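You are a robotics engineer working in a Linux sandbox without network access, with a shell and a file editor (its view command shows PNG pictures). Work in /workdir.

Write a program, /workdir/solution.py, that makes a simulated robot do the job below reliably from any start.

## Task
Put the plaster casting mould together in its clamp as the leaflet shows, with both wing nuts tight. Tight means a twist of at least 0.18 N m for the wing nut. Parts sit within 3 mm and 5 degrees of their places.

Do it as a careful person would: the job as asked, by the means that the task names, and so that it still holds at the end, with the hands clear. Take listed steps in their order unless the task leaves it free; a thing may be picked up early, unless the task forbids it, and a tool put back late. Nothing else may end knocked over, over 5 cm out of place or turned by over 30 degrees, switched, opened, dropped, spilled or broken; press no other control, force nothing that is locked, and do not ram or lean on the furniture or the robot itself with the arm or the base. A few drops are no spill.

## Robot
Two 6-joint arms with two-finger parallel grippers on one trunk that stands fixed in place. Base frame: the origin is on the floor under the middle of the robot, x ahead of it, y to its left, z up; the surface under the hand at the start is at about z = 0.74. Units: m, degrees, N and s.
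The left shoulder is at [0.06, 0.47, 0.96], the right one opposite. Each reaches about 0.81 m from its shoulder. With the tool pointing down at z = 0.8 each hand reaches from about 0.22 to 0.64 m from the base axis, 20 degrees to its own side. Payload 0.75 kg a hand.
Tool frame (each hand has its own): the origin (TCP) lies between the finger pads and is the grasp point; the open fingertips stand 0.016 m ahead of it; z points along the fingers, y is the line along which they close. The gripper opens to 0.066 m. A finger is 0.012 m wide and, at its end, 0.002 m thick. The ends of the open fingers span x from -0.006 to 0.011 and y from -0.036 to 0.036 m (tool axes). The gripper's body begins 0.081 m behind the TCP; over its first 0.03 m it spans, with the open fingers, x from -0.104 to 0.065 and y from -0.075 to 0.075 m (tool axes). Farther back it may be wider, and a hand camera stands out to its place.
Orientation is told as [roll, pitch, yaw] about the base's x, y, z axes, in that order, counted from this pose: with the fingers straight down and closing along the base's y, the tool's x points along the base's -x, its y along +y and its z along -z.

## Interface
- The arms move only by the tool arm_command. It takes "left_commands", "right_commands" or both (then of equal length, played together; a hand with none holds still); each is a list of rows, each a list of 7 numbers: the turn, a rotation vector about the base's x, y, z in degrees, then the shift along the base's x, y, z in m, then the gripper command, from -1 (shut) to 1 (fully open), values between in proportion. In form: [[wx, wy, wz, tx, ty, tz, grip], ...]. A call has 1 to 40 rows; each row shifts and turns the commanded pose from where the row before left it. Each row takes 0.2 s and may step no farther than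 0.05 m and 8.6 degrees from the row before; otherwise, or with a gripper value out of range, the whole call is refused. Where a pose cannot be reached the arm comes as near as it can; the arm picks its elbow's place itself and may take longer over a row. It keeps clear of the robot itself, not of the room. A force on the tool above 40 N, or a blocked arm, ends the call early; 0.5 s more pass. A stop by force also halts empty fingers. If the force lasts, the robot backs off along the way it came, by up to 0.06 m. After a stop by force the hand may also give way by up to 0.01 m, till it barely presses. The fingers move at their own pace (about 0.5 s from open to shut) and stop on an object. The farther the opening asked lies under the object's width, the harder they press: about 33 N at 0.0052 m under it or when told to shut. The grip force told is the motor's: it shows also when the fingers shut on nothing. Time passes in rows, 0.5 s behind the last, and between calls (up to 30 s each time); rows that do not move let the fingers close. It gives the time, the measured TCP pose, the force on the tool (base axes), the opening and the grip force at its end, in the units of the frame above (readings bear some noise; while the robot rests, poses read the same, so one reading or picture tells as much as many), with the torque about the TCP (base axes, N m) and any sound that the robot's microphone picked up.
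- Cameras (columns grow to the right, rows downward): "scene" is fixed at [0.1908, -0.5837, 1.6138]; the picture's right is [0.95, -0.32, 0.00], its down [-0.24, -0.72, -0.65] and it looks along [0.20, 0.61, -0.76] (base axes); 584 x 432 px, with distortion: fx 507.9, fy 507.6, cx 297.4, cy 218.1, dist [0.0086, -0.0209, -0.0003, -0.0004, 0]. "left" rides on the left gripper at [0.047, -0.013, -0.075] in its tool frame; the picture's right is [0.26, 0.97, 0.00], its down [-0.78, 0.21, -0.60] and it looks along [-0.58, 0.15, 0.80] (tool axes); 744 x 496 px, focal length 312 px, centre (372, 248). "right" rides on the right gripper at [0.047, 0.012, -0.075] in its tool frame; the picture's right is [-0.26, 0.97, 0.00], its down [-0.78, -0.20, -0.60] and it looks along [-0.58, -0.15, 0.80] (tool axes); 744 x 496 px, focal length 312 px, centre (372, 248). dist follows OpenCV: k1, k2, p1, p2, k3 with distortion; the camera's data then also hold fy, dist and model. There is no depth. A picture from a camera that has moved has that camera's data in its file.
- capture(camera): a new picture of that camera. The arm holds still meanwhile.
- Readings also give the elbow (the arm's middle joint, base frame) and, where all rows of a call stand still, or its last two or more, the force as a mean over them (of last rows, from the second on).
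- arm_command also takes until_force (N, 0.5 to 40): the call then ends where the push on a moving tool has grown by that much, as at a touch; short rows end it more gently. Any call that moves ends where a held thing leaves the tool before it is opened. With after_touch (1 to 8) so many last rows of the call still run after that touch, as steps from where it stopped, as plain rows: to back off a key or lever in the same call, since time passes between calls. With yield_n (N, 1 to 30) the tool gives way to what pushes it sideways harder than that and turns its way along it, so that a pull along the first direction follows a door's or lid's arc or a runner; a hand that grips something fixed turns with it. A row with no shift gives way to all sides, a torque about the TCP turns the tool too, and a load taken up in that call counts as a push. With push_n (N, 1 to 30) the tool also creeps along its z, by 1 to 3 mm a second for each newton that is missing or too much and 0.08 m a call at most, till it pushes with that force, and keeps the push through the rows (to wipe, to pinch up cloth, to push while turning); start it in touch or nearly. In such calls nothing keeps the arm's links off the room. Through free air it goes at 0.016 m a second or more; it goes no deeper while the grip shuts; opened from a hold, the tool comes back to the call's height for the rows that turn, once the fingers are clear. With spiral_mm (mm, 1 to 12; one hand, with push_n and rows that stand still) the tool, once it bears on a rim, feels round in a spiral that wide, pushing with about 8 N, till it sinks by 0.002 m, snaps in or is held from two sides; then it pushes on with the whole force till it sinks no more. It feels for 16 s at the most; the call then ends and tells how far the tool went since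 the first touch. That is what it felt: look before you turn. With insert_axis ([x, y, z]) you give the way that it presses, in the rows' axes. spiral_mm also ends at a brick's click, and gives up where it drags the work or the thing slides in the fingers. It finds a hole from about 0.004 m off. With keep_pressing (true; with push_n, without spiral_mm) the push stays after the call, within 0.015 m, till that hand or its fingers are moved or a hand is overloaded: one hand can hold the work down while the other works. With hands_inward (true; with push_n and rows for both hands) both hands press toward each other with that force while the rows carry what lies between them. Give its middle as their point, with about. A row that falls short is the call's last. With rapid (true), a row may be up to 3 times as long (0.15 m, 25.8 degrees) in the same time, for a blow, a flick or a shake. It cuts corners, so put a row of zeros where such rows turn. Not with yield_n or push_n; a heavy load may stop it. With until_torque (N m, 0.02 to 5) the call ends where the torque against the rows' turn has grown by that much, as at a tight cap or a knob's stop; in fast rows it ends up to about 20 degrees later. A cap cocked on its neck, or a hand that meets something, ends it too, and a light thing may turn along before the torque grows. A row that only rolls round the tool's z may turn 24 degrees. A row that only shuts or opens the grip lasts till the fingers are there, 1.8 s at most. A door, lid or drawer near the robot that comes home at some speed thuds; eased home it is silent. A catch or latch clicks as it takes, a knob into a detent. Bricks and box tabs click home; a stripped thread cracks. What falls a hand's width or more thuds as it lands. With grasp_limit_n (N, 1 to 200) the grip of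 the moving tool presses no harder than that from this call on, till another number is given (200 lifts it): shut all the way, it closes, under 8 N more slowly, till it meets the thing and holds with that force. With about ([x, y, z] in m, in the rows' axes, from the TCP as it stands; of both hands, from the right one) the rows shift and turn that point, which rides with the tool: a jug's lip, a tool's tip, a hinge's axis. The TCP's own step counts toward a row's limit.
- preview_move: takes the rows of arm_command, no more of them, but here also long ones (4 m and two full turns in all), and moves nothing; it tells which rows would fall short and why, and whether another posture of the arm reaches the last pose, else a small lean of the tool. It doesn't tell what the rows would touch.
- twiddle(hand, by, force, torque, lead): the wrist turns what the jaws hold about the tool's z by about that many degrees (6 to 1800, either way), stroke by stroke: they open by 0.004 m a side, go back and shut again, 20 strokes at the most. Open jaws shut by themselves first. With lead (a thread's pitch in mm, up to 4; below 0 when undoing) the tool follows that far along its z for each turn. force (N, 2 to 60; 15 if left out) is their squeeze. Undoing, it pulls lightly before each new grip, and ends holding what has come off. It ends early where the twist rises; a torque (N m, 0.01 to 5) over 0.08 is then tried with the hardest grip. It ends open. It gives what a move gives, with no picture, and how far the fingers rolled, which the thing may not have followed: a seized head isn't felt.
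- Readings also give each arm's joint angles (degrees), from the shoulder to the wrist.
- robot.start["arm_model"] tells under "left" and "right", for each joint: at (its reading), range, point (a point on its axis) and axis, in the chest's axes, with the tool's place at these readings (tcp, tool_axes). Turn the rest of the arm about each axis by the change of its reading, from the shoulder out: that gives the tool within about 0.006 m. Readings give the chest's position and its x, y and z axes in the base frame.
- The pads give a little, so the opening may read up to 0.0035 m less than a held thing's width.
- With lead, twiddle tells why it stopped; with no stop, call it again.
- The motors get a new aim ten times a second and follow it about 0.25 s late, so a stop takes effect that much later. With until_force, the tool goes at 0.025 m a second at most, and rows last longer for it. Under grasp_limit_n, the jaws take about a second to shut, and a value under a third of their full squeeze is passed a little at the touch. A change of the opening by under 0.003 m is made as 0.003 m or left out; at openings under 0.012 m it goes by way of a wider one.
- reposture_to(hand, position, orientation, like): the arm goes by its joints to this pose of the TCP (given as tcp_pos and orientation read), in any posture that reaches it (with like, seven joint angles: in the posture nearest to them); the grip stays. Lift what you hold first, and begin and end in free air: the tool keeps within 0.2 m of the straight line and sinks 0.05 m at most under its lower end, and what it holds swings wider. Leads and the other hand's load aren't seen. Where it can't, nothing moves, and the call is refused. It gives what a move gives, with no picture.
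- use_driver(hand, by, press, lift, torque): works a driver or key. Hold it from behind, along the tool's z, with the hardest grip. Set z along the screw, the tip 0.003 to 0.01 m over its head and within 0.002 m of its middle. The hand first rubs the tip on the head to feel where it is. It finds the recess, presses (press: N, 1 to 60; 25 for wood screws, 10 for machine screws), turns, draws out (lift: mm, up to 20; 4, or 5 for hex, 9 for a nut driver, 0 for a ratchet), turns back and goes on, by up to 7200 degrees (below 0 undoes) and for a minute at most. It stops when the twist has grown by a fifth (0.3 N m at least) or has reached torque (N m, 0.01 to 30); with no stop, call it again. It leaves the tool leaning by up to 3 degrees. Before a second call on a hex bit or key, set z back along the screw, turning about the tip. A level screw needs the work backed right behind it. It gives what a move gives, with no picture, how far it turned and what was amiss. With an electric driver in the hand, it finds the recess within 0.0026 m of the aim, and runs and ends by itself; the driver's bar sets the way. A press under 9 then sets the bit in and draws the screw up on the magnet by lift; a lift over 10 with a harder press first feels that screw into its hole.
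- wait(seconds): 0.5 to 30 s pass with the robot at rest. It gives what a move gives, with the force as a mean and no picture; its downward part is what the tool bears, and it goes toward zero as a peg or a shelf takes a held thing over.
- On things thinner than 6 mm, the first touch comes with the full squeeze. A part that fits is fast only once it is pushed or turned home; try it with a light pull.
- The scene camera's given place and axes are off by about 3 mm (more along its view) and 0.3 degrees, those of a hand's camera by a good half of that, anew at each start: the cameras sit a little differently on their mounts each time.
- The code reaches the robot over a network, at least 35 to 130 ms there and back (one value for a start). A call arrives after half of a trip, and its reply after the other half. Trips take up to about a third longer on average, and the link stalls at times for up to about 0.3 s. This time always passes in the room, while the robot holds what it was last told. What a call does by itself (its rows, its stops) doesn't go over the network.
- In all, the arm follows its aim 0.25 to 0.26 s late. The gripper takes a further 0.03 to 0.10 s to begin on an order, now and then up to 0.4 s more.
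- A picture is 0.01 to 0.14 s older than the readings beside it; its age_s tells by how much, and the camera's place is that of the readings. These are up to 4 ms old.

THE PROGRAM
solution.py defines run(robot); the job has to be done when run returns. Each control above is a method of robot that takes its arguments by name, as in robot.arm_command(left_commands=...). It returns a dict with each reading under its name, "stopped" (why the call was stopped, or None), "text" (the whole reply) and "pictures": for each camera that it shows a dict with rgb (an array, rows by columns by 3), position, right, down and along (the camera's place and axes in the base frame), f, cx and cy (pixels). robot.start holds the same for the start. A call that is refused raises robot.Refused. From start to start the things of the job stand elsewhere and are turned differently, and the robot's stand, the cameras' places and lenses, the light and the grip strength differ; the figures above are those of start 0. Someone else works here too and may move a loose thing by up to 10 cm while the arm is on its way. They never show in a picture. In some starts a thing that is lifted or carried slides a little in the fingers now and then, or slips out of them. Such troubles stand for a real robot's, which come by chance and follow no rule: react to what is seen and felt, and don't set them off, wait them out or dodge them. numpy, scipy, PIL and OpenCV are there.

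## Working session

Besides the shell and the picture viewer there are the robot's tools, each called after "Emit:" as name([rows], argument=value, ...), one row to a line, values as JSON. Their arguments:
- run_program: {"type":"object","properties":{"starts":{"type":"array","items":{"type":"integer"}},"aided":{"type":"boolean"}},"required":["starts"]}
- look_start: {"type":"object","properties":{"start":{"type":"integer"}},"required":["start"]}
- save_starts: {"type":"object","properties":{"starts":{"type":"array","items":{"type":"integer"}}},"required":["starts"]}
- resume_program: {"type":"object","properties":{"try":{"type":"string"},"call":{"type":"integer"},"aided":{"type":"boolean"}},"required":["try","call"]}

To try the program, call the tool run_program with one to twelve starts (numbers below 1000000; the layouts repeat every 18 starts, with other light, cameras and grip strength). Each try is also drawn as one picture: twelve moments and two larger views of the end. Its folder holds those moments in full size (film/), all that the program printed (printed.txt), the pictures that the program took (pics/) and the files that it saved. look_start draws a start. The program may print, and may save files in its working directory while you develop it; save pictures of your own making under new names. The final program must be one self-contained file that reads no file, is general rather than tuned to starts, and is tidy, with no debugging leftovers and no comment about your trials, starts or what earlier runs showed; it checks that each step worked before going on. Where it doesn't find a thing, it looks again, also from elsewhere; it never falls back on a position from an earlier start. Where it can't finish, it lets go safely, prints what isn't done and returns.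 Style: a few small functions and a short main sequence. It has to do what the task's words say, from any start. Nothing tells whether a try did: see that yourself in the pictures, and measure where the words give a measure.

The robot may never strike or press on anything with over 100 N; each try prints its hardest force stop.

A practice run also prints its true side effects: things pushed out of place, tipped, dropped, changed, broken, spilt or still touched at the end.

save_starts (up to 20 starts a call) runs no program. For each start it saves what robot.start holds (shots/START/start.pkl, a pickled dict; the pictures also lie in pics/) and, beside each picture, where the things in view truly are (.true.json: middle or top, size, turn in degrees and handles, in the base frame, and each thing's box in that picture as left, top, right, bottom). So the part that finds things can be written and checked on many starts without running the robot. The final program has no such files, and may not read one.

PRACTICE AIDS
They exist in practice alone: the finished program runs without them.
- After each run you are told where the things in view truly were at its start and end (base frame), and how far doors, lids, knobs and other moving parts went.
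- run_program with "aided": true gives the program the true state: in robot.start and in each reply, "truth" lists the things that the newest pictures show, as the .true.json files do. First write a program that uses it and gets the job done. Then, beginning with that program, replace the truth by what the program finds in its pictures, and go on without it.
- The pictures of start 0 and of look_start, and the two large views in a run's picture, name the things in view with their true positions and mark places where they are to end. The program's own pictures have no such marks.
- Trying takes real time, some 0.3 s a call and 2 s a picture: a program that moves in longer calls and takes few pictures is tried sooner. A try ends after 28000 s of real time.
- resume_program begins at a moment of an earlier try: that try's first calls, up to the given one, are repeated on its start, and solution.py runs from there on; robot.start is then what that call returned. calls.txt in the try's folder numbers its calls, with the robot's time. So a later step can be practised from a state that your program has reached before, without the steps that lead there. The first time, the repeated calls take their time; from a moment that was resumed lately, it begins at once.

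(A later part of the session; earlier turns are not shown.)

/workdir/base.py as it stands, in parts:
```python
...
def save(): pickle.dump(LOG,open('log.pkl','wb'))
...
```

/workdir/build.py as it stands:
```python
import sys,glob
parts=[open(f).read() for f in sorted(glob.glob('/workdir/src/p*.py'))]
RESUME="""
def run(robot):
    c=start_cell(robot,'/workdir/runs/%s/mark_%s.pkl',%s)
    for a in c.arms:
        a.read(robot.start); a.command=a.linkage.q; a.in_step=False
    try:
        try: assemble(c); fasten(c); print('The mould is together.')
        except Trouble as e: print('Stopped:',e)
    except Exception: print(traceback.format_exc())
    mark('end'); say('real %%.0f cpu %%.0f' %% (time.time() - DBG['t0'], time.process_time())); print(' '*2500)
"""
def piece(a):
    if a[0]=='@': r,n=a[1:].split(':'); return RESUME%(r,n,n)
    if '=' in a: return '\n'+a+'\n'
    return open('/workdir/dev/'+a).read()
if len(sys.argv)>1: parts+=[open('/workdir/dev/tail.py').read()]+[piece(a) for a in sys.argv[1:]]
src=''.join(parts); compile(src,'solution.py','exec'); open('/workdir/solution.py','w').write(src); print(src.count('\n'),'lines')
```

View /workdir/runs/075_start306/film.png

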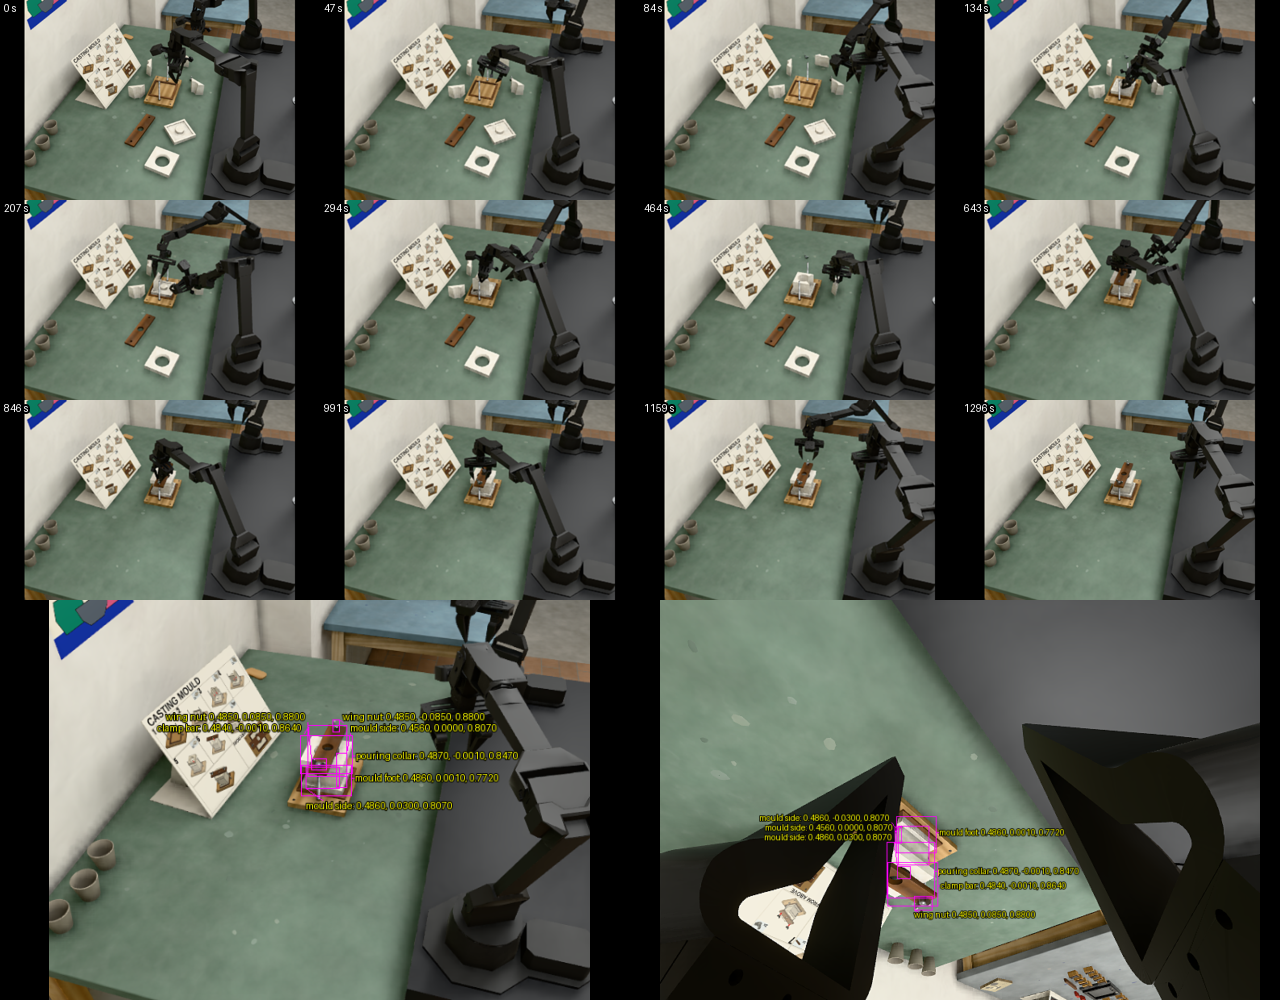

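```bash
cd /workdir; cat > dev/ends.py <<'E'
import sys,glob
from PIL import Image, ImageDraw
run=sys.argv[1]
ds=sorted(glob.glob(f'/workdir/runs/{run}_start*'))
W=Image.new('RGB',(4*480,((len(ds)+3)//4)*360))
for i,d in enumerate(ds):
    f=sorted(glob.glob(d+'/film/*.png'))[-1]
    im=Image.open(f).convert('RGB').resize((480,360),Image.LANCZOS)
    ImageDraw.Draw(im).text((4,4),d[-3:],fill=(255,0,0))
    W.paste(im,(i%4*480,i//4*360))
W.save('/tmp/ends.png'); print(Image.open(f).size)
E
python dev/ends.py 075; cat dev/t25.py; cat dev/tail.py | head -150; cat dev/full.py
```

```text
(640, 400)
# total true rotation of both nuts, stroke by stroke in the tightening
import sys,glob,pickle,re,numpy as np
for d in sorted(sum((glob.glob('/workdir/runs/%03d_start%s'%(int(a.split('.')[0]),(a.split('.')+['*'])[1])) for a in sys.argv[1:]),[])):
    L=open(d+'/printed.txt').read().split('\n'); tot={}; last={}; out=[]; on=False; Ts=[]; n=None; k=0
    for l in L:
        m=re.match(r'\[(\d+) \d+s\] +(.*)',l)
        if not m: continue
        t=m[2]
        if t.startswith('look'): n=int(t.split()[1])
        if t.startswith('SPANNER'):
            on=True; k+=1; side=t.split()[1][0]
            if k>2: out.append('| '+side.upper())
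        if t.startswith('roll'): Ts.append((float(t.split()[3]),float(t.split()[5])))
        if on and t.startswith(('SPANNER','REL')):
            tr=[x for x in pickle.load(open(d+'/look_%03d.pkl'%n,'rb'))['truth'] or []]; bar=[x for x in tr if 'bar' in x['name']]
            for x in tr:
                if 'nut' in x['name'] and bar:
                    s='l' if x['centre'][1]>bar[0]['centre'][1] else 'r'
                    if s in last: dd=(last[s]-x['yaw']+40)%360-40; tot[s]=tot.get(s,0)+dd
                    last[s]=x['yaw']
            if t.startswith('REL'):
                if k>2 and Ts: out.append('%d+%d=%d(%.2f%s)'%(tot.get('l',0),tot.get('r',0),tot.get('l',0)+tot.get('r',0),max(x[0] for x in Ts),'P' if Ts[-1][1]>26 else ''))
            Ts=[]
    if on: print(d[-12:],' '.join(out),'\n')

# ======== development only
import pickle, time, os, sys, traceback
np.set_printoptions(linewidth=200, suppress=True, precision=1)
DBG = dict(n=0, calls=0, cell=None, t0=time.time(), truth=None)
def frames_of(c): return c.things + [f for a in c.arms for f in (a.linkage, a.tool, a.fingers, a.camera)] + [c.scene]
def snapshot(c):
    F = frames_of(c); ix = lambda f: None if f is None else F.index(f)
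    enc = lambda v: ('frame', ix(v)) if isinstance(v, Frame) else ('step', v.name) if isinstance(v, Step) else v
    keep = lambda o, skip: {k: enc(v) for k, v in vars(o).items() if k not in skip and k != 'failures'}
    return dict(mean=c.belief.mean.copy(), cov=c.belief.cov.copy(), frames=[keep(f, ('belief', 'shape')) for f in F],
                arms=[keep(a, ('robot', 'reply', 'view')) for a in c.arms])
def restore(c, s):
    F = frames_of(c); dec = lambda v: F[v[1]] if isinstance(v, tuple) and len(v) == 2 and isinstance(v[0], str) and v[0] == 'frame' else next(x for x in STEPS if v[1].startswith(x.name)) if isinstance(v, tuple) and len(v) == 2 and isinstance(v[0], str) and v[0] == 'step' else v
    c.belief.mean, c.belief.cov = s['mean'].copy(), s['cov'].copy()
    for o, d in list(zip(F, s['frames'])) + list(zip(c.arms, s['arms'])): vars(o).update({k: dec(v) for k, v in d.items()})
    for a in c.arms: a.fingers.shape = fingers(round(a.width, 1))
def say(*a): print('[%d %.0fs]' % (DBG['calls'], DBG.get('time', 0)), *a, flush=True)
def mark(name):
    pickle.dump(snapshot(DBG['cell']), open('mark_%d.pkl' % DBG['calls'], 'wb')); say('MARK', name)
class Spy:
    def __init__(s, r): s.r, s.start, s.Refused = r, r.start, getattr(r, 'Refused', Exception)
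    def __getattr__(s, name):
        def call(**k):
            DBG['calls'] += 1; out = getattr(s.r, name)(**k)
            if 'time_s' in out: DBG['time'] = out['time_s']
            if out.get('truth'): DBG['truth'] = out['truth']
            if name == 'capture': DBG['pic'] = out['pictures'][k['camera']]
            else:
                if out.get('stopped'): say('STOPPED', out['stopped'])
                for l in out['text'].split('\n'):
                    if any(w in l.lower() for w in ('sound', 'short', 'heard')): say('TEXT', l[:200])
            return out
        return call
_look = Cell.look
def look_dbg(self, arm=None, seek=()):
    before = snapshot(self); t = time.process_time()
    pre = arm and arm.camera.pose()
    view = _look(self, arm, seek); DBG['n'] += 1
    pickle.dump(dict(pic=DBG['pic'], before=before, after=snapshot(self), hand=arm and arm.hand, seek=list(seek), truth=DBG['truth']), open('look_%03d.pkl' % DBG['n'], 'wb'))
    say('look', DBG['n'], arm.hand if arm else 'scene', ' '.join('%s%s' % (t.kind[:2], '?' if t.lost else '') + ('%.0f' % (t.score * 100) if t.score is not None else '') for t in self.things if t.score is not None or t.lost),
        '' if not arm else 'jump %s' % untwist(inv(pre) @ arm.camera.pose()), '%.1fs' % (time.process_time() - t))
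    return view
Cell.look = look_dbg
def start_cell(robot, resume=None, calls=0):
    robot = Spy(robot); DBG['calls'] = calls
    if resume: robot.start = pickle.load(open('/workdir/shots/0/start.pkl', 'rb'))
    c = DBG['cell'] = Cell(robot)
    if resume:
        restore(c, pickle.load(open(resume, 'rb')))
        for a in c.arms: a.reply = robot.r.start
    return c
def trace(owner, name, show):
    f = owner[name] if isinstance(owner, dict) else getattr(owner, name)
    def g(*a, **k):
        c0 = DBG['calls']; t = time.process_time(); out = f(*a, **k)
        try: msg = show(out, DBG['calls'] - c0, time.process_time() - t, *a, **k)
        except Exception as e: msg = 'trace error %r' % e
        if msg: say(msg)
        return out
    if isinstance(owner, dict): owner[name] = g
    else: setattr(owner, name, g)
def gdesc(g): return 't%d s%d l%d w%d' % (g.tilt, g.slant, g.lean, g.width)
G_ = globals()
trace(G_, 'plan', lambda m, n, t, *a: 'NO PLAN' if not m else 'PLAN %s at %s %s %s cost %.1f %s margin %d %.1fs' % (m.thing.kind, m.thing.middle(), m.arm.hand, gdesc(m.grasp), m.cost, 'seat' if m.targets[0].step else 'SPOT', a[0].margin, t))
trace(G_, 'pick', lambda ok, n, t, c, m: 'PICK %s %s %s w %.1f' % (m.thing.kind, m.arm.hand, gdesc(m.grasp), m.arm.width) + (' in hand %s score %.2f' % (untwist(m.thing.local() @ m.grasp.pose), m.thing.score or -1)))
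trace(Arm, 'settle', lambda o, n, t, a, goal, pts, tol: '  settle %d calls miss %s max %.1f q %s' % (n, (a.miss(goal, pts) / LEVEL).mean(0), norm(a.miss(goal, pts), axis=1).max(), a.linkage.q.round()))
def held(ok, n, t, c, a, watched=False, poses=()):
    th = a.load; T = DBG.get('target'); tr = [np.array(x['centre']) * 1000 - [0, 0, 740] - th.middle() for x in DBG['truth'] or [] if th.kind in x['name']]
    return '  held w %.1f sc %s %s' % (a.width, th.score, untwist(th.local() @ DOWN)) + (' off %s rot %s' % (offsets(th, T.pose()).mean(0), untwist(th.pose() @ inv(T.pose()))[3:]) if T else '') + (' err %s' % -min(tr, key=norm) if tr else '')
trace(G_, 'check_hold', held)
def truth_of(*names): return [(round(x['centre'][2] * 1000 - 740), x['yaw'], x['tilt']) for x in DBG['truth'] or [] if any(n in x['name'] for n in names)]
trace(Spanner, 'approach', lambda o, n, t, s: 'SPANNER %s %s tilt %d gap %.2f count %d' % (s.nut.seat.name, s.arm.hand, s.tilt, s.nut.local()[2, 3] - 130, s.nut.turned))
trace(Spanner, 'run_down', lambda o, n, t, s, spare: mark('down'))
trace(Spanner, 'release', lambda o, n, t, s, met: 'REL met %.0f gap %.2f yaw %.0f turned %.0f count %.0f %s' % (met, s.nut.local()[2, 3] - 130, bearing(s.nut.local()[:, 0]) % 180, o, s.nut.turned, truth_of('nut', 'bar')))
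trace(Spanner, 'roll_to', lambda o, n, t, s, *a, **k: s.arm.width < 40 and 'roll %.0f T %.2f w %.1f lag %s at %s' % (s.roll(), s.torque(), s.arm.width, (s.arm.command - s.arm.linkage.q).round(1), carry(s.arm.tool.pose(), PIVOT[0]) - s.nut.pose()[:3, 3]))
def truth_near(th):
    m=th.middle(); L=[x for x in DBG['truth'] or [] if th.kind in x['name']]
    if not L: return None
    x=min(L,key=lambda x:norm(np.array(x['centre'][:2])*1000-m[:2]))
    return (np.array(x['centre'])*1000-[0,0,740]).round().tolist(), x['yaw'], x['tilt']
def lie(c,th):
    P=th.pose(); m=th.middle(); S=SHOULDER[c.nearest_arm(m).hand]
    return '%s%s at %s %s r %.0f dir %.0f'%(th.kind,' LOST'*bool(th.lost),m.round(),'up' if not tipped(P) else 'back' if P[2,1]<0 else 'ridge',norm((m-S)[:2]),(bearing(-P[:3,2] if tipped(P) else P[:3,1])-bearing(m-S))%360)
_rescue=rescue
def rescue(c,th):
    say('RESCUE',lie(c,th)); ok=_rescue(c,th); say('RESCUED',ok,'' if th.anchor is None else lie(c,th)); mark('rescued'); return ok
trace(G_,'roll_up',lambda o,n,t,c,th,b:'ROLL %s cost %.1f opening %d tool z %s'%(b.arm.hand,b.cost,b.opening,(b.path[0][:3,2]*100).round()))
trace(G_,'shove',lambda o,n,t,c,th,b:'SHOVE %s cost %.1f %s -> %s tilt %.0f'%(b.arm.hand,b.cost,carry(b.path[0],TIP).round(),carry(b.path[-1],TIP).round(),np.degrees(np.arccos(min(1,-b.path[0][2,2])))))
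trace(G_,'shoving',lambda o,n,t,c,th,now:'shoving now %.1f %.0fs'%(now,t))
_place = place
def place(cell, arm, target):
    DBG['target'] = target; th = arm.load; say('PLACE', th.kind, target.step.name if target.step else 'spot', untwist(target.local), 'cost %.1f' % target.cost); _place(cell, arm, target)
    if arm.load: say('RETARGET'); return
    say('PLACED', th.kind, 'off', untwist(inv(target.pose()) @ th.pose()), 'score %.2f' % (th.score or -1), 'UNSEATED' * bool(target.step and not th.seat)); mark('placed'); DBG['target'] = None
_send0 = Arm.send
def send_dbg(self, rows, **o):
    cmd = self.command.copy(); ok = _send0(self, rows, **o)
    if not ok and not self.reply['stopped'] and 'push_n' not in o: say('TEXT astray', cmd, self.linkage.q, np.array(self.reply[self.hand + '_joint angles']), len(rows))
    return ok
Arm.send = send_dbg
trace(G_, 'confirm', lambda o, n, t, c, th, views=(): (n or not th.seat) and 'TEXT confirm %s %d calls -> %s' % (th.kind, n, th.seat.name if th.seat else 'lost' if th.lost else 'loose'))
_run = run
trace(Cell, '__init__', lambda o, n, t, c, r: DBG.update(cell=c))
trace(Cell, 'survey', lambda o, n, t, c: mark('surveyed'))
def run(robot):
    try: _run(Spy(robot))
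    except Exception: print(traceback.format_exc())
    mark('end'); say('real %.0f cpu %.0f' % (time.time() - DBG['t0'], time.process_time()))
_run2 = run
def run(robot):
    _run2(robot); print(' ' * 2500)
```

View /tmp/ends.png

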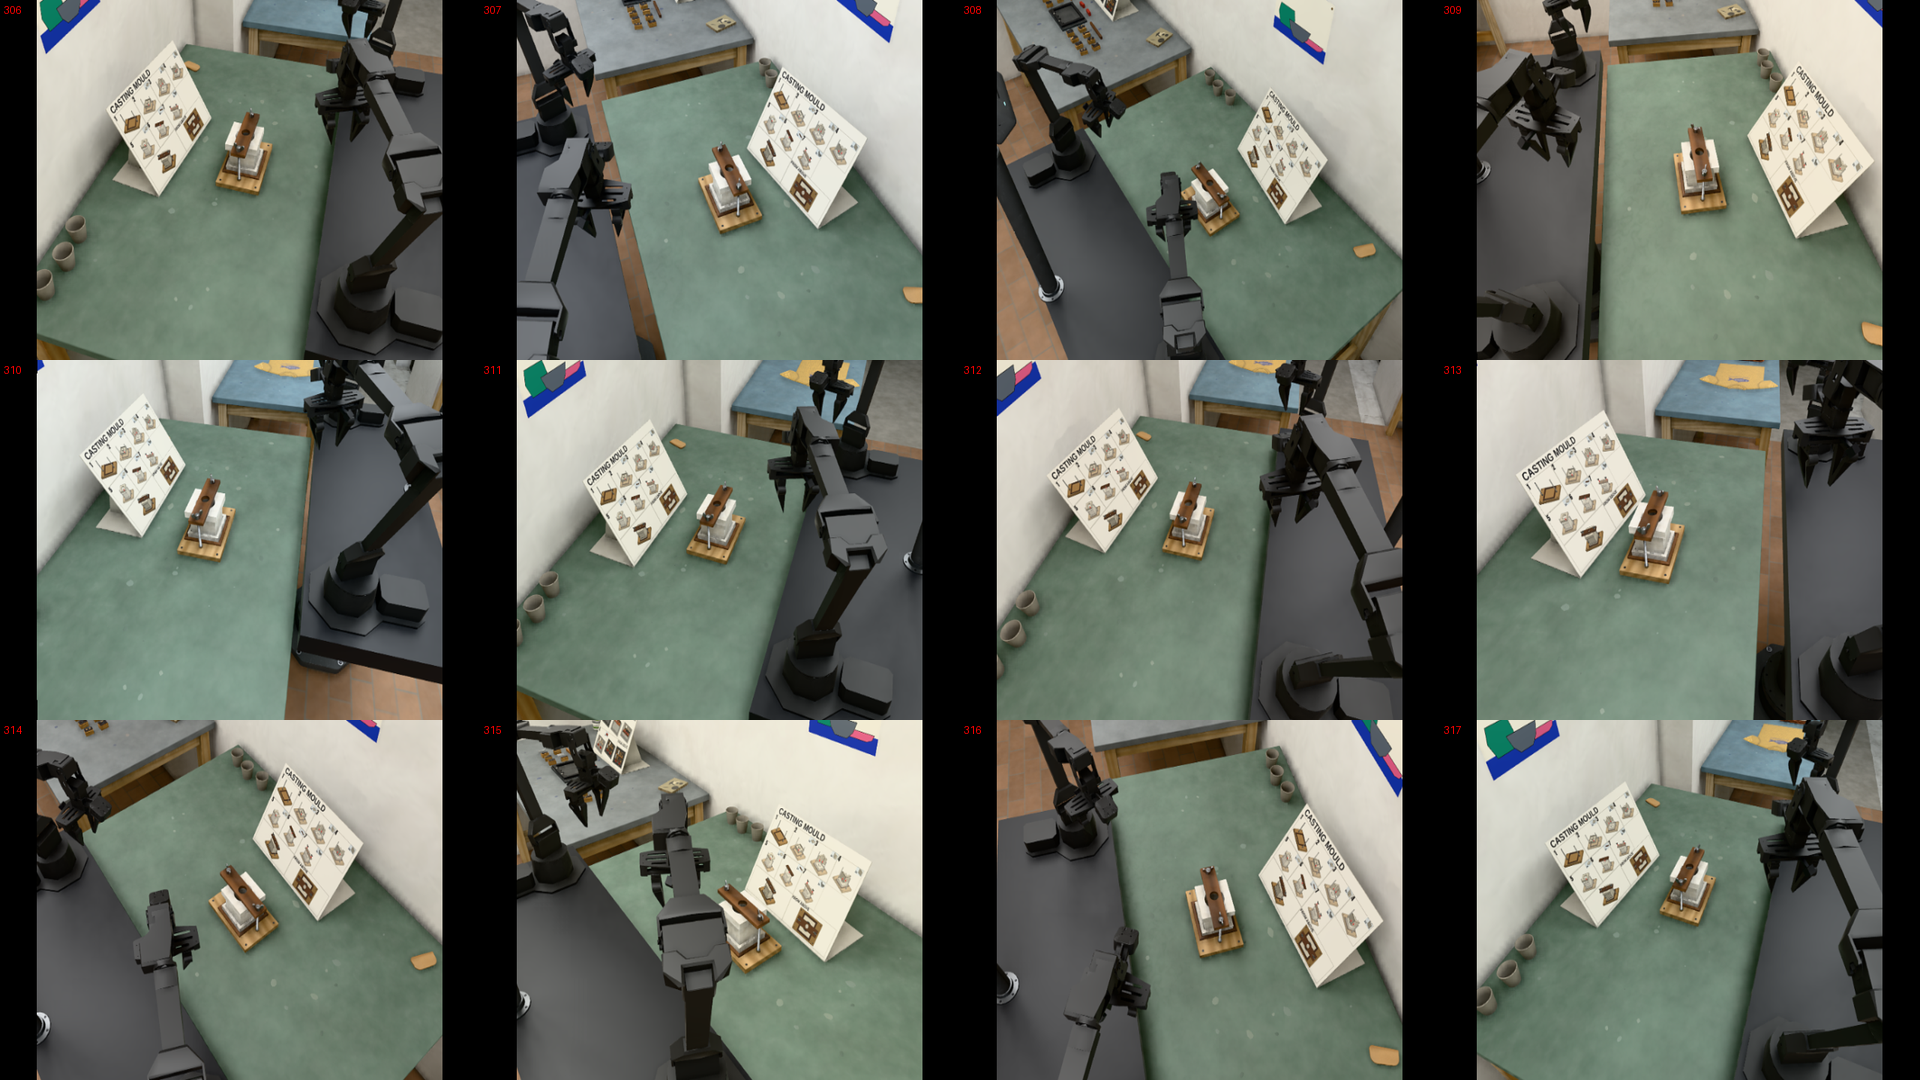

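```bash
cd /workdir; df -h . | tail -1; python build.py full.py
```

```text
/dev/vda        252G   43G   39G  53% /
2047 lines
```

Emit:
run_program(starts=[318,319,320,321,322,323,325,327,328,331,332,334], aided=true)

```text
start 318: the program ran to its end; ended at 1564 s after 843 calls; force stops 4, the hardest at 40 N; side effects: none; picture: runs/076_start318/film.png
truly, at the start (base frame, m): mould foot middle [0.393, 0.135, 0.754], turned -93.0 degrees; mould side middle [0.402, -0.267, 0.775], turned -141.0 degrees; mould side middle [0.329, -0.181, 0.775], turned 179.0 degrees; mould side middle [0.509, -0.277, 0.775], turned -68.0 degrees; mould side middle [0.72, -0.341, 0.775], turned -98.0 degrees; pouring collar middle [0.35, 0.292, 0.751], turned 39.0 degrees; clamp bar middle [0.613, 0.225, 0.746], turned -77.0 degrees; wing nut middle [0.444, -0.403, 0.75], turned 63.0 degrees; wing nut middle [0.42, 0.024, 0.75], turned -5.0 degrees
truly, at the end (base frame, m): mould foot middle [0.535, -0.05, 0.772], turned -180.0 degrees; mould side middle [0.536, -0.08, 0.807], turned 0.0 degrees; mould side middle [0.536, -0.019, 0.807], turned -180.0 degrees; mould side middle [0.506, -0.05, 0.807], turned -90.0 degrees; pouring collar middle [0.535, -0.05, 0.847], turned 180.0 degrees; clamp bar middle [0.535, -0.051, 0.864], turned 89.0 degrees; wing nut middle [0.535, 0.035, 0.88], turned 162.0 degrees; wing nut middle [0.535, -0.135, 0.88], turned 24.0 degrees

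start 319: the program ran to its end; ended at 1346 s after 772 calls; force stops 0; side effects: none; picture: runs/076_start319/film.png
truly, at the start (base frame, m): mould foot middle [0.465, 0.308, 0.754], turned 86.0 degrees; mould side middle [0.612, -0.021, 0.775], turned -155.0 degrees; mould side middle [0.333, -0.088, 0.775], turned 129.0 degrees; mould side middle [0.473, -0.051, 0.775], turned -49.0 degrees; mould side middle [0.516, -0.15, 0.775], turned -174.0 degrees; pouring collar middle [0.567, 0.566, 0.751], turned 99.0 degrees; clamp bar middle [0.725, 0.396, 0.746], turned -12.0 degrees; wing nut middle [0.26, -0.132, 0.75], turned -111.0 degrees; wing nut middle [0.625, -0.249, 0.75], turned 164.0 degrees
truly, at the end (base frame, m): mould foot middle [0.485, 0.1, 0.772], turned 90.0 degrees; mould side middle [0.455, 0.1, 0.807], turned -90.0 degrees; mould side middle [0.485, 0.131, 0.807], turned 180.0 degrees; mould side middle [0.485, 0.069, 0.807], turned 0.0 degrees; pouring collar middle [0.486, 0.1, 0.847], turned 0.0 degrees; clamp bar middle [0.485, 0.101, 0.864], turned -90.0 degrees; wing nut middle [0.485, 0.015, 0.88], turned 61.0 degrees; wing nut middle [0.485, 0.185, 0.88], turned -155.0 degrees

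start 320: the program ran to its end; ended at 1237 s after 752 calls; force stops 0; side effects: none; picture: runs/076_start320/film.png
truly, at the start (base frame, m): mould foot middle [0.412, 0.392, 0.754], turned -135.0 degrees; mould side middle [0.496, -0.165, 0.775], turned 57.0 degrees; mould side middle [0.43, -0.301, 0.775], turned -48.0 degrees; mould side middle [0.515, -0.053, 0.775], turned -159.0 degrees; mould side middle [0.655, 0.121, 0.775], turned -115.0 degrees; pouring collar middle [0.43, 0.602, 0.751], turned -14.0 degrees; clamp bar middle [0.654, 0.438, 0.746], turned 151.0 degrees; wing nut middle [0.354, 0.063, 0.75], turned -32.0 degrees; wing nut middle [0.303, 0.22, 0.75], turned -64.0 degrees
truly, at the end (base frame, m): mould foot middle [0.486, 0.15, 0.772], turned 180.0 degrees; mould side middle [0.517, 0.149, 0.807], turned 90.0 degrees; mould side middle [0.486, 0.18, 0.807], turned -180.0 degrees; mould side middle [0.486, 0.119, 0.807], turned 0.0 degrees; mould side middle [0.456, 0.149, 0.807], turned -90.0 degrees; pouring collar middle [0.486, 0.149, 0.847], turned -180.0 degrees; clamp bar middle [0.486, 0.15, 0.864], turned 90.0 degrees; wing nut middle [0.485, 0.235, 0.88], turned 35.0 degrees; wing nut middle [0.485, 0.065, 0.88], turned 156.0 degrees

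start 321: the program ran to its end; ended at 1323 s after 790 calls; force stops 0; side effects: none; picture: runs/076_start321/film.png
truly, at the start (base frame, m): mould foot middle [0.329, 0.135, 0.754], turned -117.0 degrees; mould side middle [0.383, -0.308, 0.775], turned -115.0 degrees; mould side middle [0.492, -0.407, 0.775], turned -9.0 degrees; mould side middle [0.643, 0.017, 0.775], turned -74.0 degrees; mould side middle [0.487, -0.266, 0.775], turned 84.0 degrees; pouring collar middle [0.619, 0.528, 0.751], turned 133.0 degrees; clamp bar middle [0.612, 0.296, 0.746], turned -95.0 degrees; wing nut middle [0.516, -0.153, 0.75], turned 37.0 degrees; wing nut middle [0.309, -0.185, 0.75], turned 40.0 degrees
truly, at the end (base frame, m): mould foot middle [0.536, 0.05, 0.772], turned -180.0 degrees; mould side middle [0.567, 0.049, 0.807], turned 90.0 degrees; mould side middle [0.505, 0.049, 0.807], turned -90.0 degrees; mould side middle [0.535, 0.079, 0.807], turned 180.0 degrees; mould side middle [0.536, 0.019, 0.807], turned 0.0 degrees; pouring collar middle [0.536, 0.049, 0.847], turned -180.0 degrees; clamp bar middle [0.535, 0.05, 0.864], turned -91.0 degrees; wing nut middle [0.535, -0.035, 0.88], turned -177.0 degrees; wing nut middle [0.535, 0.135, 0.88], turned 32.0 degrees

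start 322: the program ran to its end; ended at 1225 s after 756 calls; force stops 0; side effects: none; picture: runs/076_start322/film.png
truly, at the start (base frame, m): mould foot middle [0.343, 0.307, 0.754], turned 65.0 degrees; mould side middle [0.304, -0.208, 0.775], turned 132.0 degrees; mould side middle [0.311, 0.04, 0.775], turned 118.0 degrees; mould side middle [0.727, -0.149, 0.775], turned -172.0 degrees; mould side middle [0.477, -0.181, 0.775], turned 112.0 degrees; pouring collar middle [0.381, 0.533, 0.751], turned 33.0 degrees; clamp bar middle [0.559, 0.402, 0.746], turned 118.0 degrees; wing nut middle [0.469, -0.021, 0.75], turned -30.0 degrees; wing nut middle [0.609, -0.045, 0.75], turned -173.0 degrees
truly, at the end (base frame, m): mould foot middle [0.486, 0.15, 0.772], turned 90.0 degrees; mould side middle [0.486, 0.12, 0.807], turned 0.0 degrees; mould side middle [0.456, 0.15, 0.807], turned -90.0 degrees; mould side middle [0.486, 0.18, 0.807], turned 180.0 degrees; pouring collar middle [0.487, 0.15, 0.847], turned -90.0 degrees; clamp bar middle [0.486, 0.151, 0.864], turned 90.0 degrees; wing nut middle [0.485, 0.235, 0.88], turned 15.0 degrees; wing nut middle [0.485, 0.065, 0.88], turned 175.0 degrees

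start 323: the program ran to its end; ended at 1201 s after 746 calls; force stops 0; side effects: none; picture: runs/076_start323/film.png
truly, at the start (base frame, m): mould foot middle [0.351, 0.178, 0.754], turned -90.0 degrees; mould side middle [0.366, -0.011, 0.775], turned 88.0 degrees; mould side middle [0.398, -0.245, 0.775], turned -180.0 degrees; mould side middle [0.657, -0.306, 0.775], turned -50.0 degrees; mould side middle [0.57, -0.222, 0.775], turned 104.0 degrees; pouring collar middle [0.421, 0.401, 0.751], turned -77.0 degrees; clamp bar middle [0.649, 0.328, 0.746], turned 102.0 degrees; wing nut middle [0.486, -0.156, 0.75], turned 117.0 degrees; wing nut middle [0.312, -0.142, 0.75], turned 11.0 degrees
truly, at the end (base frame, m): mould foot middle [0.535, 0.05, 0.772], turned 180.0 degrees; mould side middle [0.566, 0.05, 0.807], turned 90.0 degrees; mould side middle [0.535, 0.02, 0.807], turned 0.0 degrees; mould side middle [0.505, 0.05, 0.807], turned -90.0 degrees; mould side middle [0.535, 0.08, 0.807], turned -180.0 degrees; pouring collar middle [0.536, 0.049, 0.847], turned 0.0 degrees; clamp bar middle [0.536, 0.049, 0.864], turned 90.0 degrees; wing nut middle [0.535, -0.035, 0.88], turned 28.0 degrees; wing nut middle [0.535, 0.135, 0.88], turned 81.0 degrees

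start 325: the program ran to its end; ended at 1840 s after 930 calls; force stops 2, the hardest at 58 N; side effects: none; picture: runs/076_start325/film.png
truly, at the start (base frame, m): mould foot middle [0.481, 0.252, 0.754], turned 154.0 degrees; mould side middle [0.579, -0.138, 0.775], turned -86.0 degrees; mould side middle [0.432, -0.034, 0.775], turned 154.0 degrees; mould side middle [0.567, -0.354, 0.775], turned 164.0 degrees; mould side middle [0.323, -0.118, 0.775], turned -125.0 degrees; pouring collar middle [0.476, 0.444, 0.751], turned 51.0 degrees; clamp bar middle [0.661, 0.426, 0.746], turned 56.0 degrees; wing nut middle [0.597, -0.271, 0.75], turned 16.0 degrees; wing nut middle [0.445, 0.037, 0.75], turned 45.0 degrees
truly, at the end (base frame, m): mould foot middle [0.586, 0.049, 0.772], turned 90.0 degrees; mould side middle [0.556, 0.049, 0.807], turned -89.0 degrees; mould side middle [0.616, 0.049, 0.807], turned 90.0 degrees; mould side middle [0.586, 0.019, 0.807], turned 0.0 degrees; mould side middle [0.585, 0.08, 0.807], turned -180.0 degrees; pouring collar middle [0.585, 0.05, 0.847], turned -90.0 degrees; clamp bar middle [0.585, 0.051, 0.864], turned -91.0 degrees; wing nut middle [0.585, -0.035, 0.88], turned -124.0 degrees; wing nut middle [0.585, 0.135, 0.88], turned 51.0 degrees

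start 327: the program ran to its end; ended at 1361 s after 837 calls; force stops 0; side effects: none; picture: runs/076_start327/film.png
truly, at the start (base frame, m): mould foot middle [0.502, 0.153, 0.754], turned -168.0 degrees; mould side middle [0.383, -0.015, 0.775], turned -22.0 degrees; mould side middle [0.393, -0.311, 0.775], turned 148.0 degrees; mould side middle [0.682, -0.22, 0.775], turned 38.0 degrees; mould side middle [0.5, -0.306, 0.775], turned -57.0 degrees; pouring collar middle [0.547, 0.311, 0.751], turned -115.0 degrees; clamp bar middle [0.67, 0.225, 0.746], turned 88.0 degrees; wing nut middle [0.709, -0.348, 0.75], turned 34.0 degrees; wing nut middle [0.609, -0.487, 0.75], turned -32.0 degrees
truly, at the end (base frame, m): mould foot middle [0.536, -0.05, 0.772], turned -180.0 degrees; mould side middle [0.536, -0.08, 0.807], turned 0.0 degrees; mould side middle [0.566, -0.05, 0.807], turned 90.0 degrees; mould side middle [0.506, -0.05, 0.807], turned -90.0 degrees; pouring collar middle [0.536, -0.05, 0.847], turned -180.0 degrees; clamp bar middle [0.535, -0.049, 0.864], turned -89.0 degrees; wing nut middle [0.535, -0.135, 0.88], turned 103.0 degrees; wing nut middle [0.535, 0.035, 0.88], turned -106.0 degrees

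start 328: the program ran to its end; ended at 1235 s after 749 calls; force stops 0; side effects: none; picture: runs/076_start328/film.png
truly, at the start (base frame, m): mould foot middle [0.351, 0.371, 0.754], turned -149.0 degrees; mould side middle [0.571, -0.103, 0.775], turned 55.0 degrees; mould side middle [0.397, 0.222, 0.775], turned -6.0 degrees; mould side middle [0.486, 0.025, 0.775], turned 168.0 degrees; mould side middle [0.385, -0.091, 0.775], turned 62.0 degrees; pouring collar middle [0.39, 0.63, 0.751], turned -61.0 degrees; clamp bar middle [0.683, 0.358, 0.746], turned 83.0 degrees; wing nut middle [0.692, 0.111, 0.75], turned 162.0 degrees; wing nut middle [0.405, 0.107, 0.75], turned 135.0 degrees
truly, at the end (base frame, m): mould foot middle [0.536, 0.249, 0.772], turned 180.0 degrees; mould side middle [0.506, 0.25, 0.807], turned -90.0 degrees; mould side middle [0.536, 0.28, 0.807], turned -180.0 degrees; mould side middle [0.536, 0.219, 0.807], turned 0.0 degrees; pouring collar middle [0.537, 0.249, 0.847], turned 180.0 degrees; clamp bar middle [0.536, 0.251, 0.864], turned -90.0 degrees; wing nut middle [0.535, 0.335, 0.88], turned -124.0 degrees; wing nut middle [0.535, 0.165, 0.88], turned 141.0 degrees

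start 331: the program ran to its end; ended at 1539 s after 917 calls; force stops 1, the hardest at 40 N; side effects: none; picture: runs/076_start331/film.png
truly, at the start (base frame, m): mould foot middle [0.38, 0.238, 0.754], turned -66.0 degrees; mould side middle [0.527, -0.052, 0.775], turned -26.0 degrees; mould side middle [0.435, -0.245, 0.775], turned -134.0 degrees; mould side middle [0.541, -0.302, 0.775], turned -113.0 degrees; mould side middle [0.523, -0.153, 0.775], turned 109.0 degrees; pouring collar middle [0.527, 0.418, 0.751], turned -25.0 degrees; clamp bar middle [0.726, 0.434, 0.746], turned 58.0 degrees; wing nut middle [0.314, -0.046, 0.75], turned -65.0 degrees; wing nut middle [0.465, 0.099, 0.75], turned 22.0 degrees
truly, at the end (base frame, m): mould foot middle [0.586, 0.1, 0.772], turned -180.0 degrees; mould side middle [0.586, 0.069, 0.807], turned 0.0 degrees; mould side middle [0.556, 0.099, 0.807], turned -90.0 degrees; mould side middle [0.586, 0.13, 0.807], turned -180.0 degrees; pouring collar middle [0.585, 0.099, 0.847], turned 0.0 degrees; clamp bar middle [0.585, 0.101, 0.864], turned -90.0 degrees; wing nut middle [0.585, 0.185, 0.88], turned -143.0 degrees; wing nut middle [0.585, 0.015, 0.88], turned -39.0 degrees

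start 332: the program ran to its end; ended at 1309 s after 780 calls; force stops 0; side effects: none; picture: runs/076_start332/film.png
truly, at the start (base frame, m): mould foot middle [0.36, -0.131, 0.754], turned 132.0 degrees; mould side middle [0.608, -0.47, 0.775], turned -87.0 degrees; mould side middle [0.486, -0.381, 0.775], turned -140.0 degrees; mould side middle [0.679, -0.237, 0.775], turned 89.0 degrees; mould side middle [0.317, -0.313, 0.775], turned 153.0 degrees; pouring collar middle [0.445, 0.29, 0.751], turned -69.0 degrees; clamp bar middle [0.664, 0.297, 0.746], turned -163.0 degrees; wing nut middle [0.372, -0.409, 0.75], turned 32.0 degrees; wing nut middle [0.492, -0.271, 0.75], turned -156.0 degrees
truly, at the end (base frame, m): mould foot middle [0.535, -0.05, 0.772], turned 90.0 degrees; mould side middle [0.566, -0.051, 0.807], turned 89.0 degrees; mould side middle [0.505, -0.049, 0.807], turned -90.0 degrees; mould side middle [0.535, -0.081, 0.807], turned 0.0 degrees; pouring collar middle [0.535, -0.05, 0.847], turned -1.0 degrees; clamp bar middle [0.534, -0.051, 0.864], turned -90.0 degrees; wing nut middle [0.535, -0.135, 0.88], turned 136.0 degrees; wing nut middle [0.535, 0.035, 0.88], turned 82.0 degrees

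start 334: the program ran to its end; ended at 1557 s after 873 calls; force stops 0; side effects: none; picture: runs/076_start334/film.png
truly, at the start (base frame, m): mould foot middle [0.395, 0.312, 0.754], turned 6.0 degrees; mould side middle [0.518, -0.118, 0.775], turned 153.0 degrees; mould side middle [0.319, -0.031, 0.775], turned -29.0 degrees; mould side middle [0.625, 0.009, 0.775], turned 161.0 degrees; mould side middle [0.547, -0.284, 0.775], turned 32.0 degrees; pouring collar middle [0.409, 0.492, 0.751], turned 150.0 degrees; clamp bar middle [0.619, 0.442, 0.746], turned 97.0 degrees; wing nut middle [0.473, -0.222, 0.75], turned 94.0 degrees; wing nut middle [0.59, 0.094, 0.75], turned 59.0 degrees
truly, at the end (base frame, m): mould foot middle [0.485, 0.1, 0.772], turned 0.0 degrees; mould side middle [0.484, 0.07, 0.807], turned 0.0 degrees; mould side middle [0.485, 0.131, 0.807], turned 180.0 degrees; mould side middle [0.515, 0.1, 0.807], turned 90.0 degrees; mould side middle [0.454, 0.101, 0.807], turned -90.0 degrees; pouring collar middle [0.485, 0.1, 0.847], turned 0.0 degrees; clamp bar middle [0.485, 0.101, 0.864], turned 90.0 degrees; wing nut middle [0.485, 0.015, 0.88], turned 5.0 degrees; wing nut middle [0.485, 0.185, 0.88], turned 22.0 degrees
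```

```bash
cd /workdir; cp old/tidy/solution_075.py solution.py; cd dev; python t25.py 76; for d in ../runs/076_start*; do echo "== $d"; grep -h "Trying\|Stopped\|together\|STOPPED\|Traceback\|RESCUE\|TEXT" $d/printed.txt | grep -v "STOPPED.*torque" | cut -c1-200; done
```

```text
076_start318 | R 2297+2142=4439(0.10) | R 2297+2160=4457(0.71) | L 2298+2160=4458(0.79) | R 2298+2166=4464(0.69) 

076_start319 | L 2148+2204=4352(0.28) | L 2190+2204=4394(0.55) | R 2190+2220=4410(0.81) | L 2195+2220=4415(0.68) | R 2195+2233=4428(0.80) 

076_start320 | L 2146+2206=4352(0.23) | L 2193+2206=4399(0.51) | R 2193+2214=4407(0.70) | L 2200+2214=4414(0.70) 

076_start321 | L 2100+2293=4393(-0.05) | L 2136+2293=4429(0.74) | R 2136+2293=4429(0.60) | L 2138+2293=4431(0.65) | R 2138+2292=4430(0.51) | L 2143+2291=4434(0.69) 

076_start322 | L 2158+2210=4368(0.12) | L 2201+2210=4411(0.69) | R 2201+2211=4412(0.90) | L 2205+2211=4416(0.67) 

076_start323 | L 2127+2265=4392(0.04) | L 2144+2265=4409(0.65) | R 2144+2266=4410(1.01) | L 2154+2266=4420(0.67) 

076_start325 | L 2140+2205=4345(0.26) | L 2163+2205=4368(0.58) | R 2163+2237=4400(0.39) | L 2162+2237=4399(0.63) | L | R | L | L 2169+2237=4406(0.57) | R 2169+2237=4406(0.15) 

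076_start327 | R 2274+2106=4380(-0.07) | R 2274+2142=4416(0.66) | L 2304+2136=4440(0.38) | R 2304+2140=4444(0.84) | L 2311+2135=4446(0.54) 

076_start328 | L 2150+2213=4363(0.27) | L 2192+2213=4405(0.59) | R 2192+2244=4436(0.74) | L 2194+2244=4438(0.74) | R 2194+2245=4439(0.97) 

076_start331 | L 2510+2568=5078(0.27) | L 2555+2568=5123(0.67) | R 2555+2606=5161(0.35) | L 2559+2606=5165(0.84) | R 2559+2606=5165(0.16) 

076_start332 | R 2263+2141=4404(-0.01) | R 2263+2156=4419(0.66) | L 2303+2156=4459(0.38) | R 2302+2159=4461(0.90) | L 2303+2159=4462(1.44) 

076_start334 | L 2151+2234=4385(0.24) | L 2197+2234=4431(0.47) | R 2197+2288=4485(0.32) | L 2198+2288=4486(0.69) | R 2198+2290=4488(0.81) 

== ../runs/076_start318
Trying again, since the fingers did not get a good hold of the side.
[221 451s] STOPPED stopped in row 1 (right hand): the force on the tool passed its limit at 40 N (the readings are from after the stop); the commanded pose is now the measured one
Trying again, since the fingers did not get a good hold of the side.
[235 474s] STOPPED stopped in row 1 (right hand): the held thing left the tool; the commanded pose is now the measured one
Trying again, since the side has slipped out of the hand.
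[249 543s] STOPPED stopped in row 1 (right hand): the force on the tool passed its limit at 40 N (the readings are from after the stop); the commanded pose is now the measured one
Trying again, since the fingers did not get a good hold of the side.
[271 578s] STOPPED stopped in row 5 (right hand): the force on the tool passed its limit at 40 N (the readings are from after the stop); the commanded pose is now the measured one
[353 726s] STOPPED stopped in row 4 (left hand): the held thing left the tool; the commanded pose is now the measured one
Trying again, since the bar has slipped out of the hand.
[686 1288s] STOPPED stopped in row 3 (left hand): the force on the tool passed its limit at 40 N (the readings are from after the stop); the commanded pose is now the measured one
The mould is together and both wing nuts are tight.
== ../runs/076_start319
[50 142s] STOPPED stopped in row 1 (left hand): the held thing left the tool; the commanded pose is now the measured one
Trying again, since the foot has slipped out of the hand.
[55 150s] TEXT confirm foot 5 calls -> foot
[123 268s] STOPPED stopped in row 1 (left hand): the held thing left the tool; the commanded pose is now the measured one
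Trying again, since the side has slipped out of the hand.
The mould is together and both wing nuts are tight.
== ../runs/076_start320
Trying again, since the fingers did not get a good hold of the side.
The mould is together and both wing nuts are tight.
== ../runs/076_start321
Trying again, since the side has turned too far in the hand.
The mould is together and both wing nuts are tight.
== ../runs/076_start322
Trying again, since the fingers did not get a good hold of the nut.
The mould is together and both wing nuts are tight.
== ../runs/076_start323
Trying again, since the side has turned too far in the hand.
Trying again, since the collar is not where it was.
Trying again, since the collar is not where it was.
The mould is together and both wing nuts are tight.
== ../runs/076_start325
[870 1750s] STOPPED stopped in row 3 (left hand): the force on the tool passed its limit at 40 N (the readings are from after the stop); the commanded pose is now the measured one
[872 1752s] STOPPED stopped in row 5 (left hand): the force on the tool passed its limit at 58 N (the readings are from after the stop); the commanded pose is now the measured one
Trying again, since the arm was stopped on its way.
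[874 1755s] STOPPED stopped in row 9 (left hand): the arm was blocked (hand on something outside); the commanded pose is now the measured one
[877 1759s] TEXT confirm nut 5 calls -> right wing nut
The mould is together and both wing nuts are tight.
== ../runs/076_start327
[389 673s] STOPPED stopped in row 2 (right hand): it sank and bears again, or is held from two sides; the commanded pose is now the measured one
The mould is together and both wing nuts are tight.
== ../runs/076_start328
The mould is together and both wing nuts are tight.
== ../runs/076_start331
[529 932s] STOPPED stopped in row 1 (left hand): the force on the tool passed its limit at 40 N (the readings are from after the stop); the commanded pose is now the measured one
The mould is together and both wing nuts are tight.
== ../runs/076_start332
[38 77s] STOPPED stopped in row 4 (right hand): the held thing left the tool; the commanded pose is now the measured one
Trying again, since the foot has slipped out of the hand.
Trying again, since the foot is not where it was.
[191 354s] TEXT confirm side 5 calls -> back side
The mould is together and both wing nuts are tight.
== ../runs/076_start334
Trying again, since the bar is not where it was.
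[768 1417s] STOPPED stopped in row 4 (left hand): the held thing left the tool; the commanded pose is now the measured one
The mould is together and both wing nuts are tight.
```

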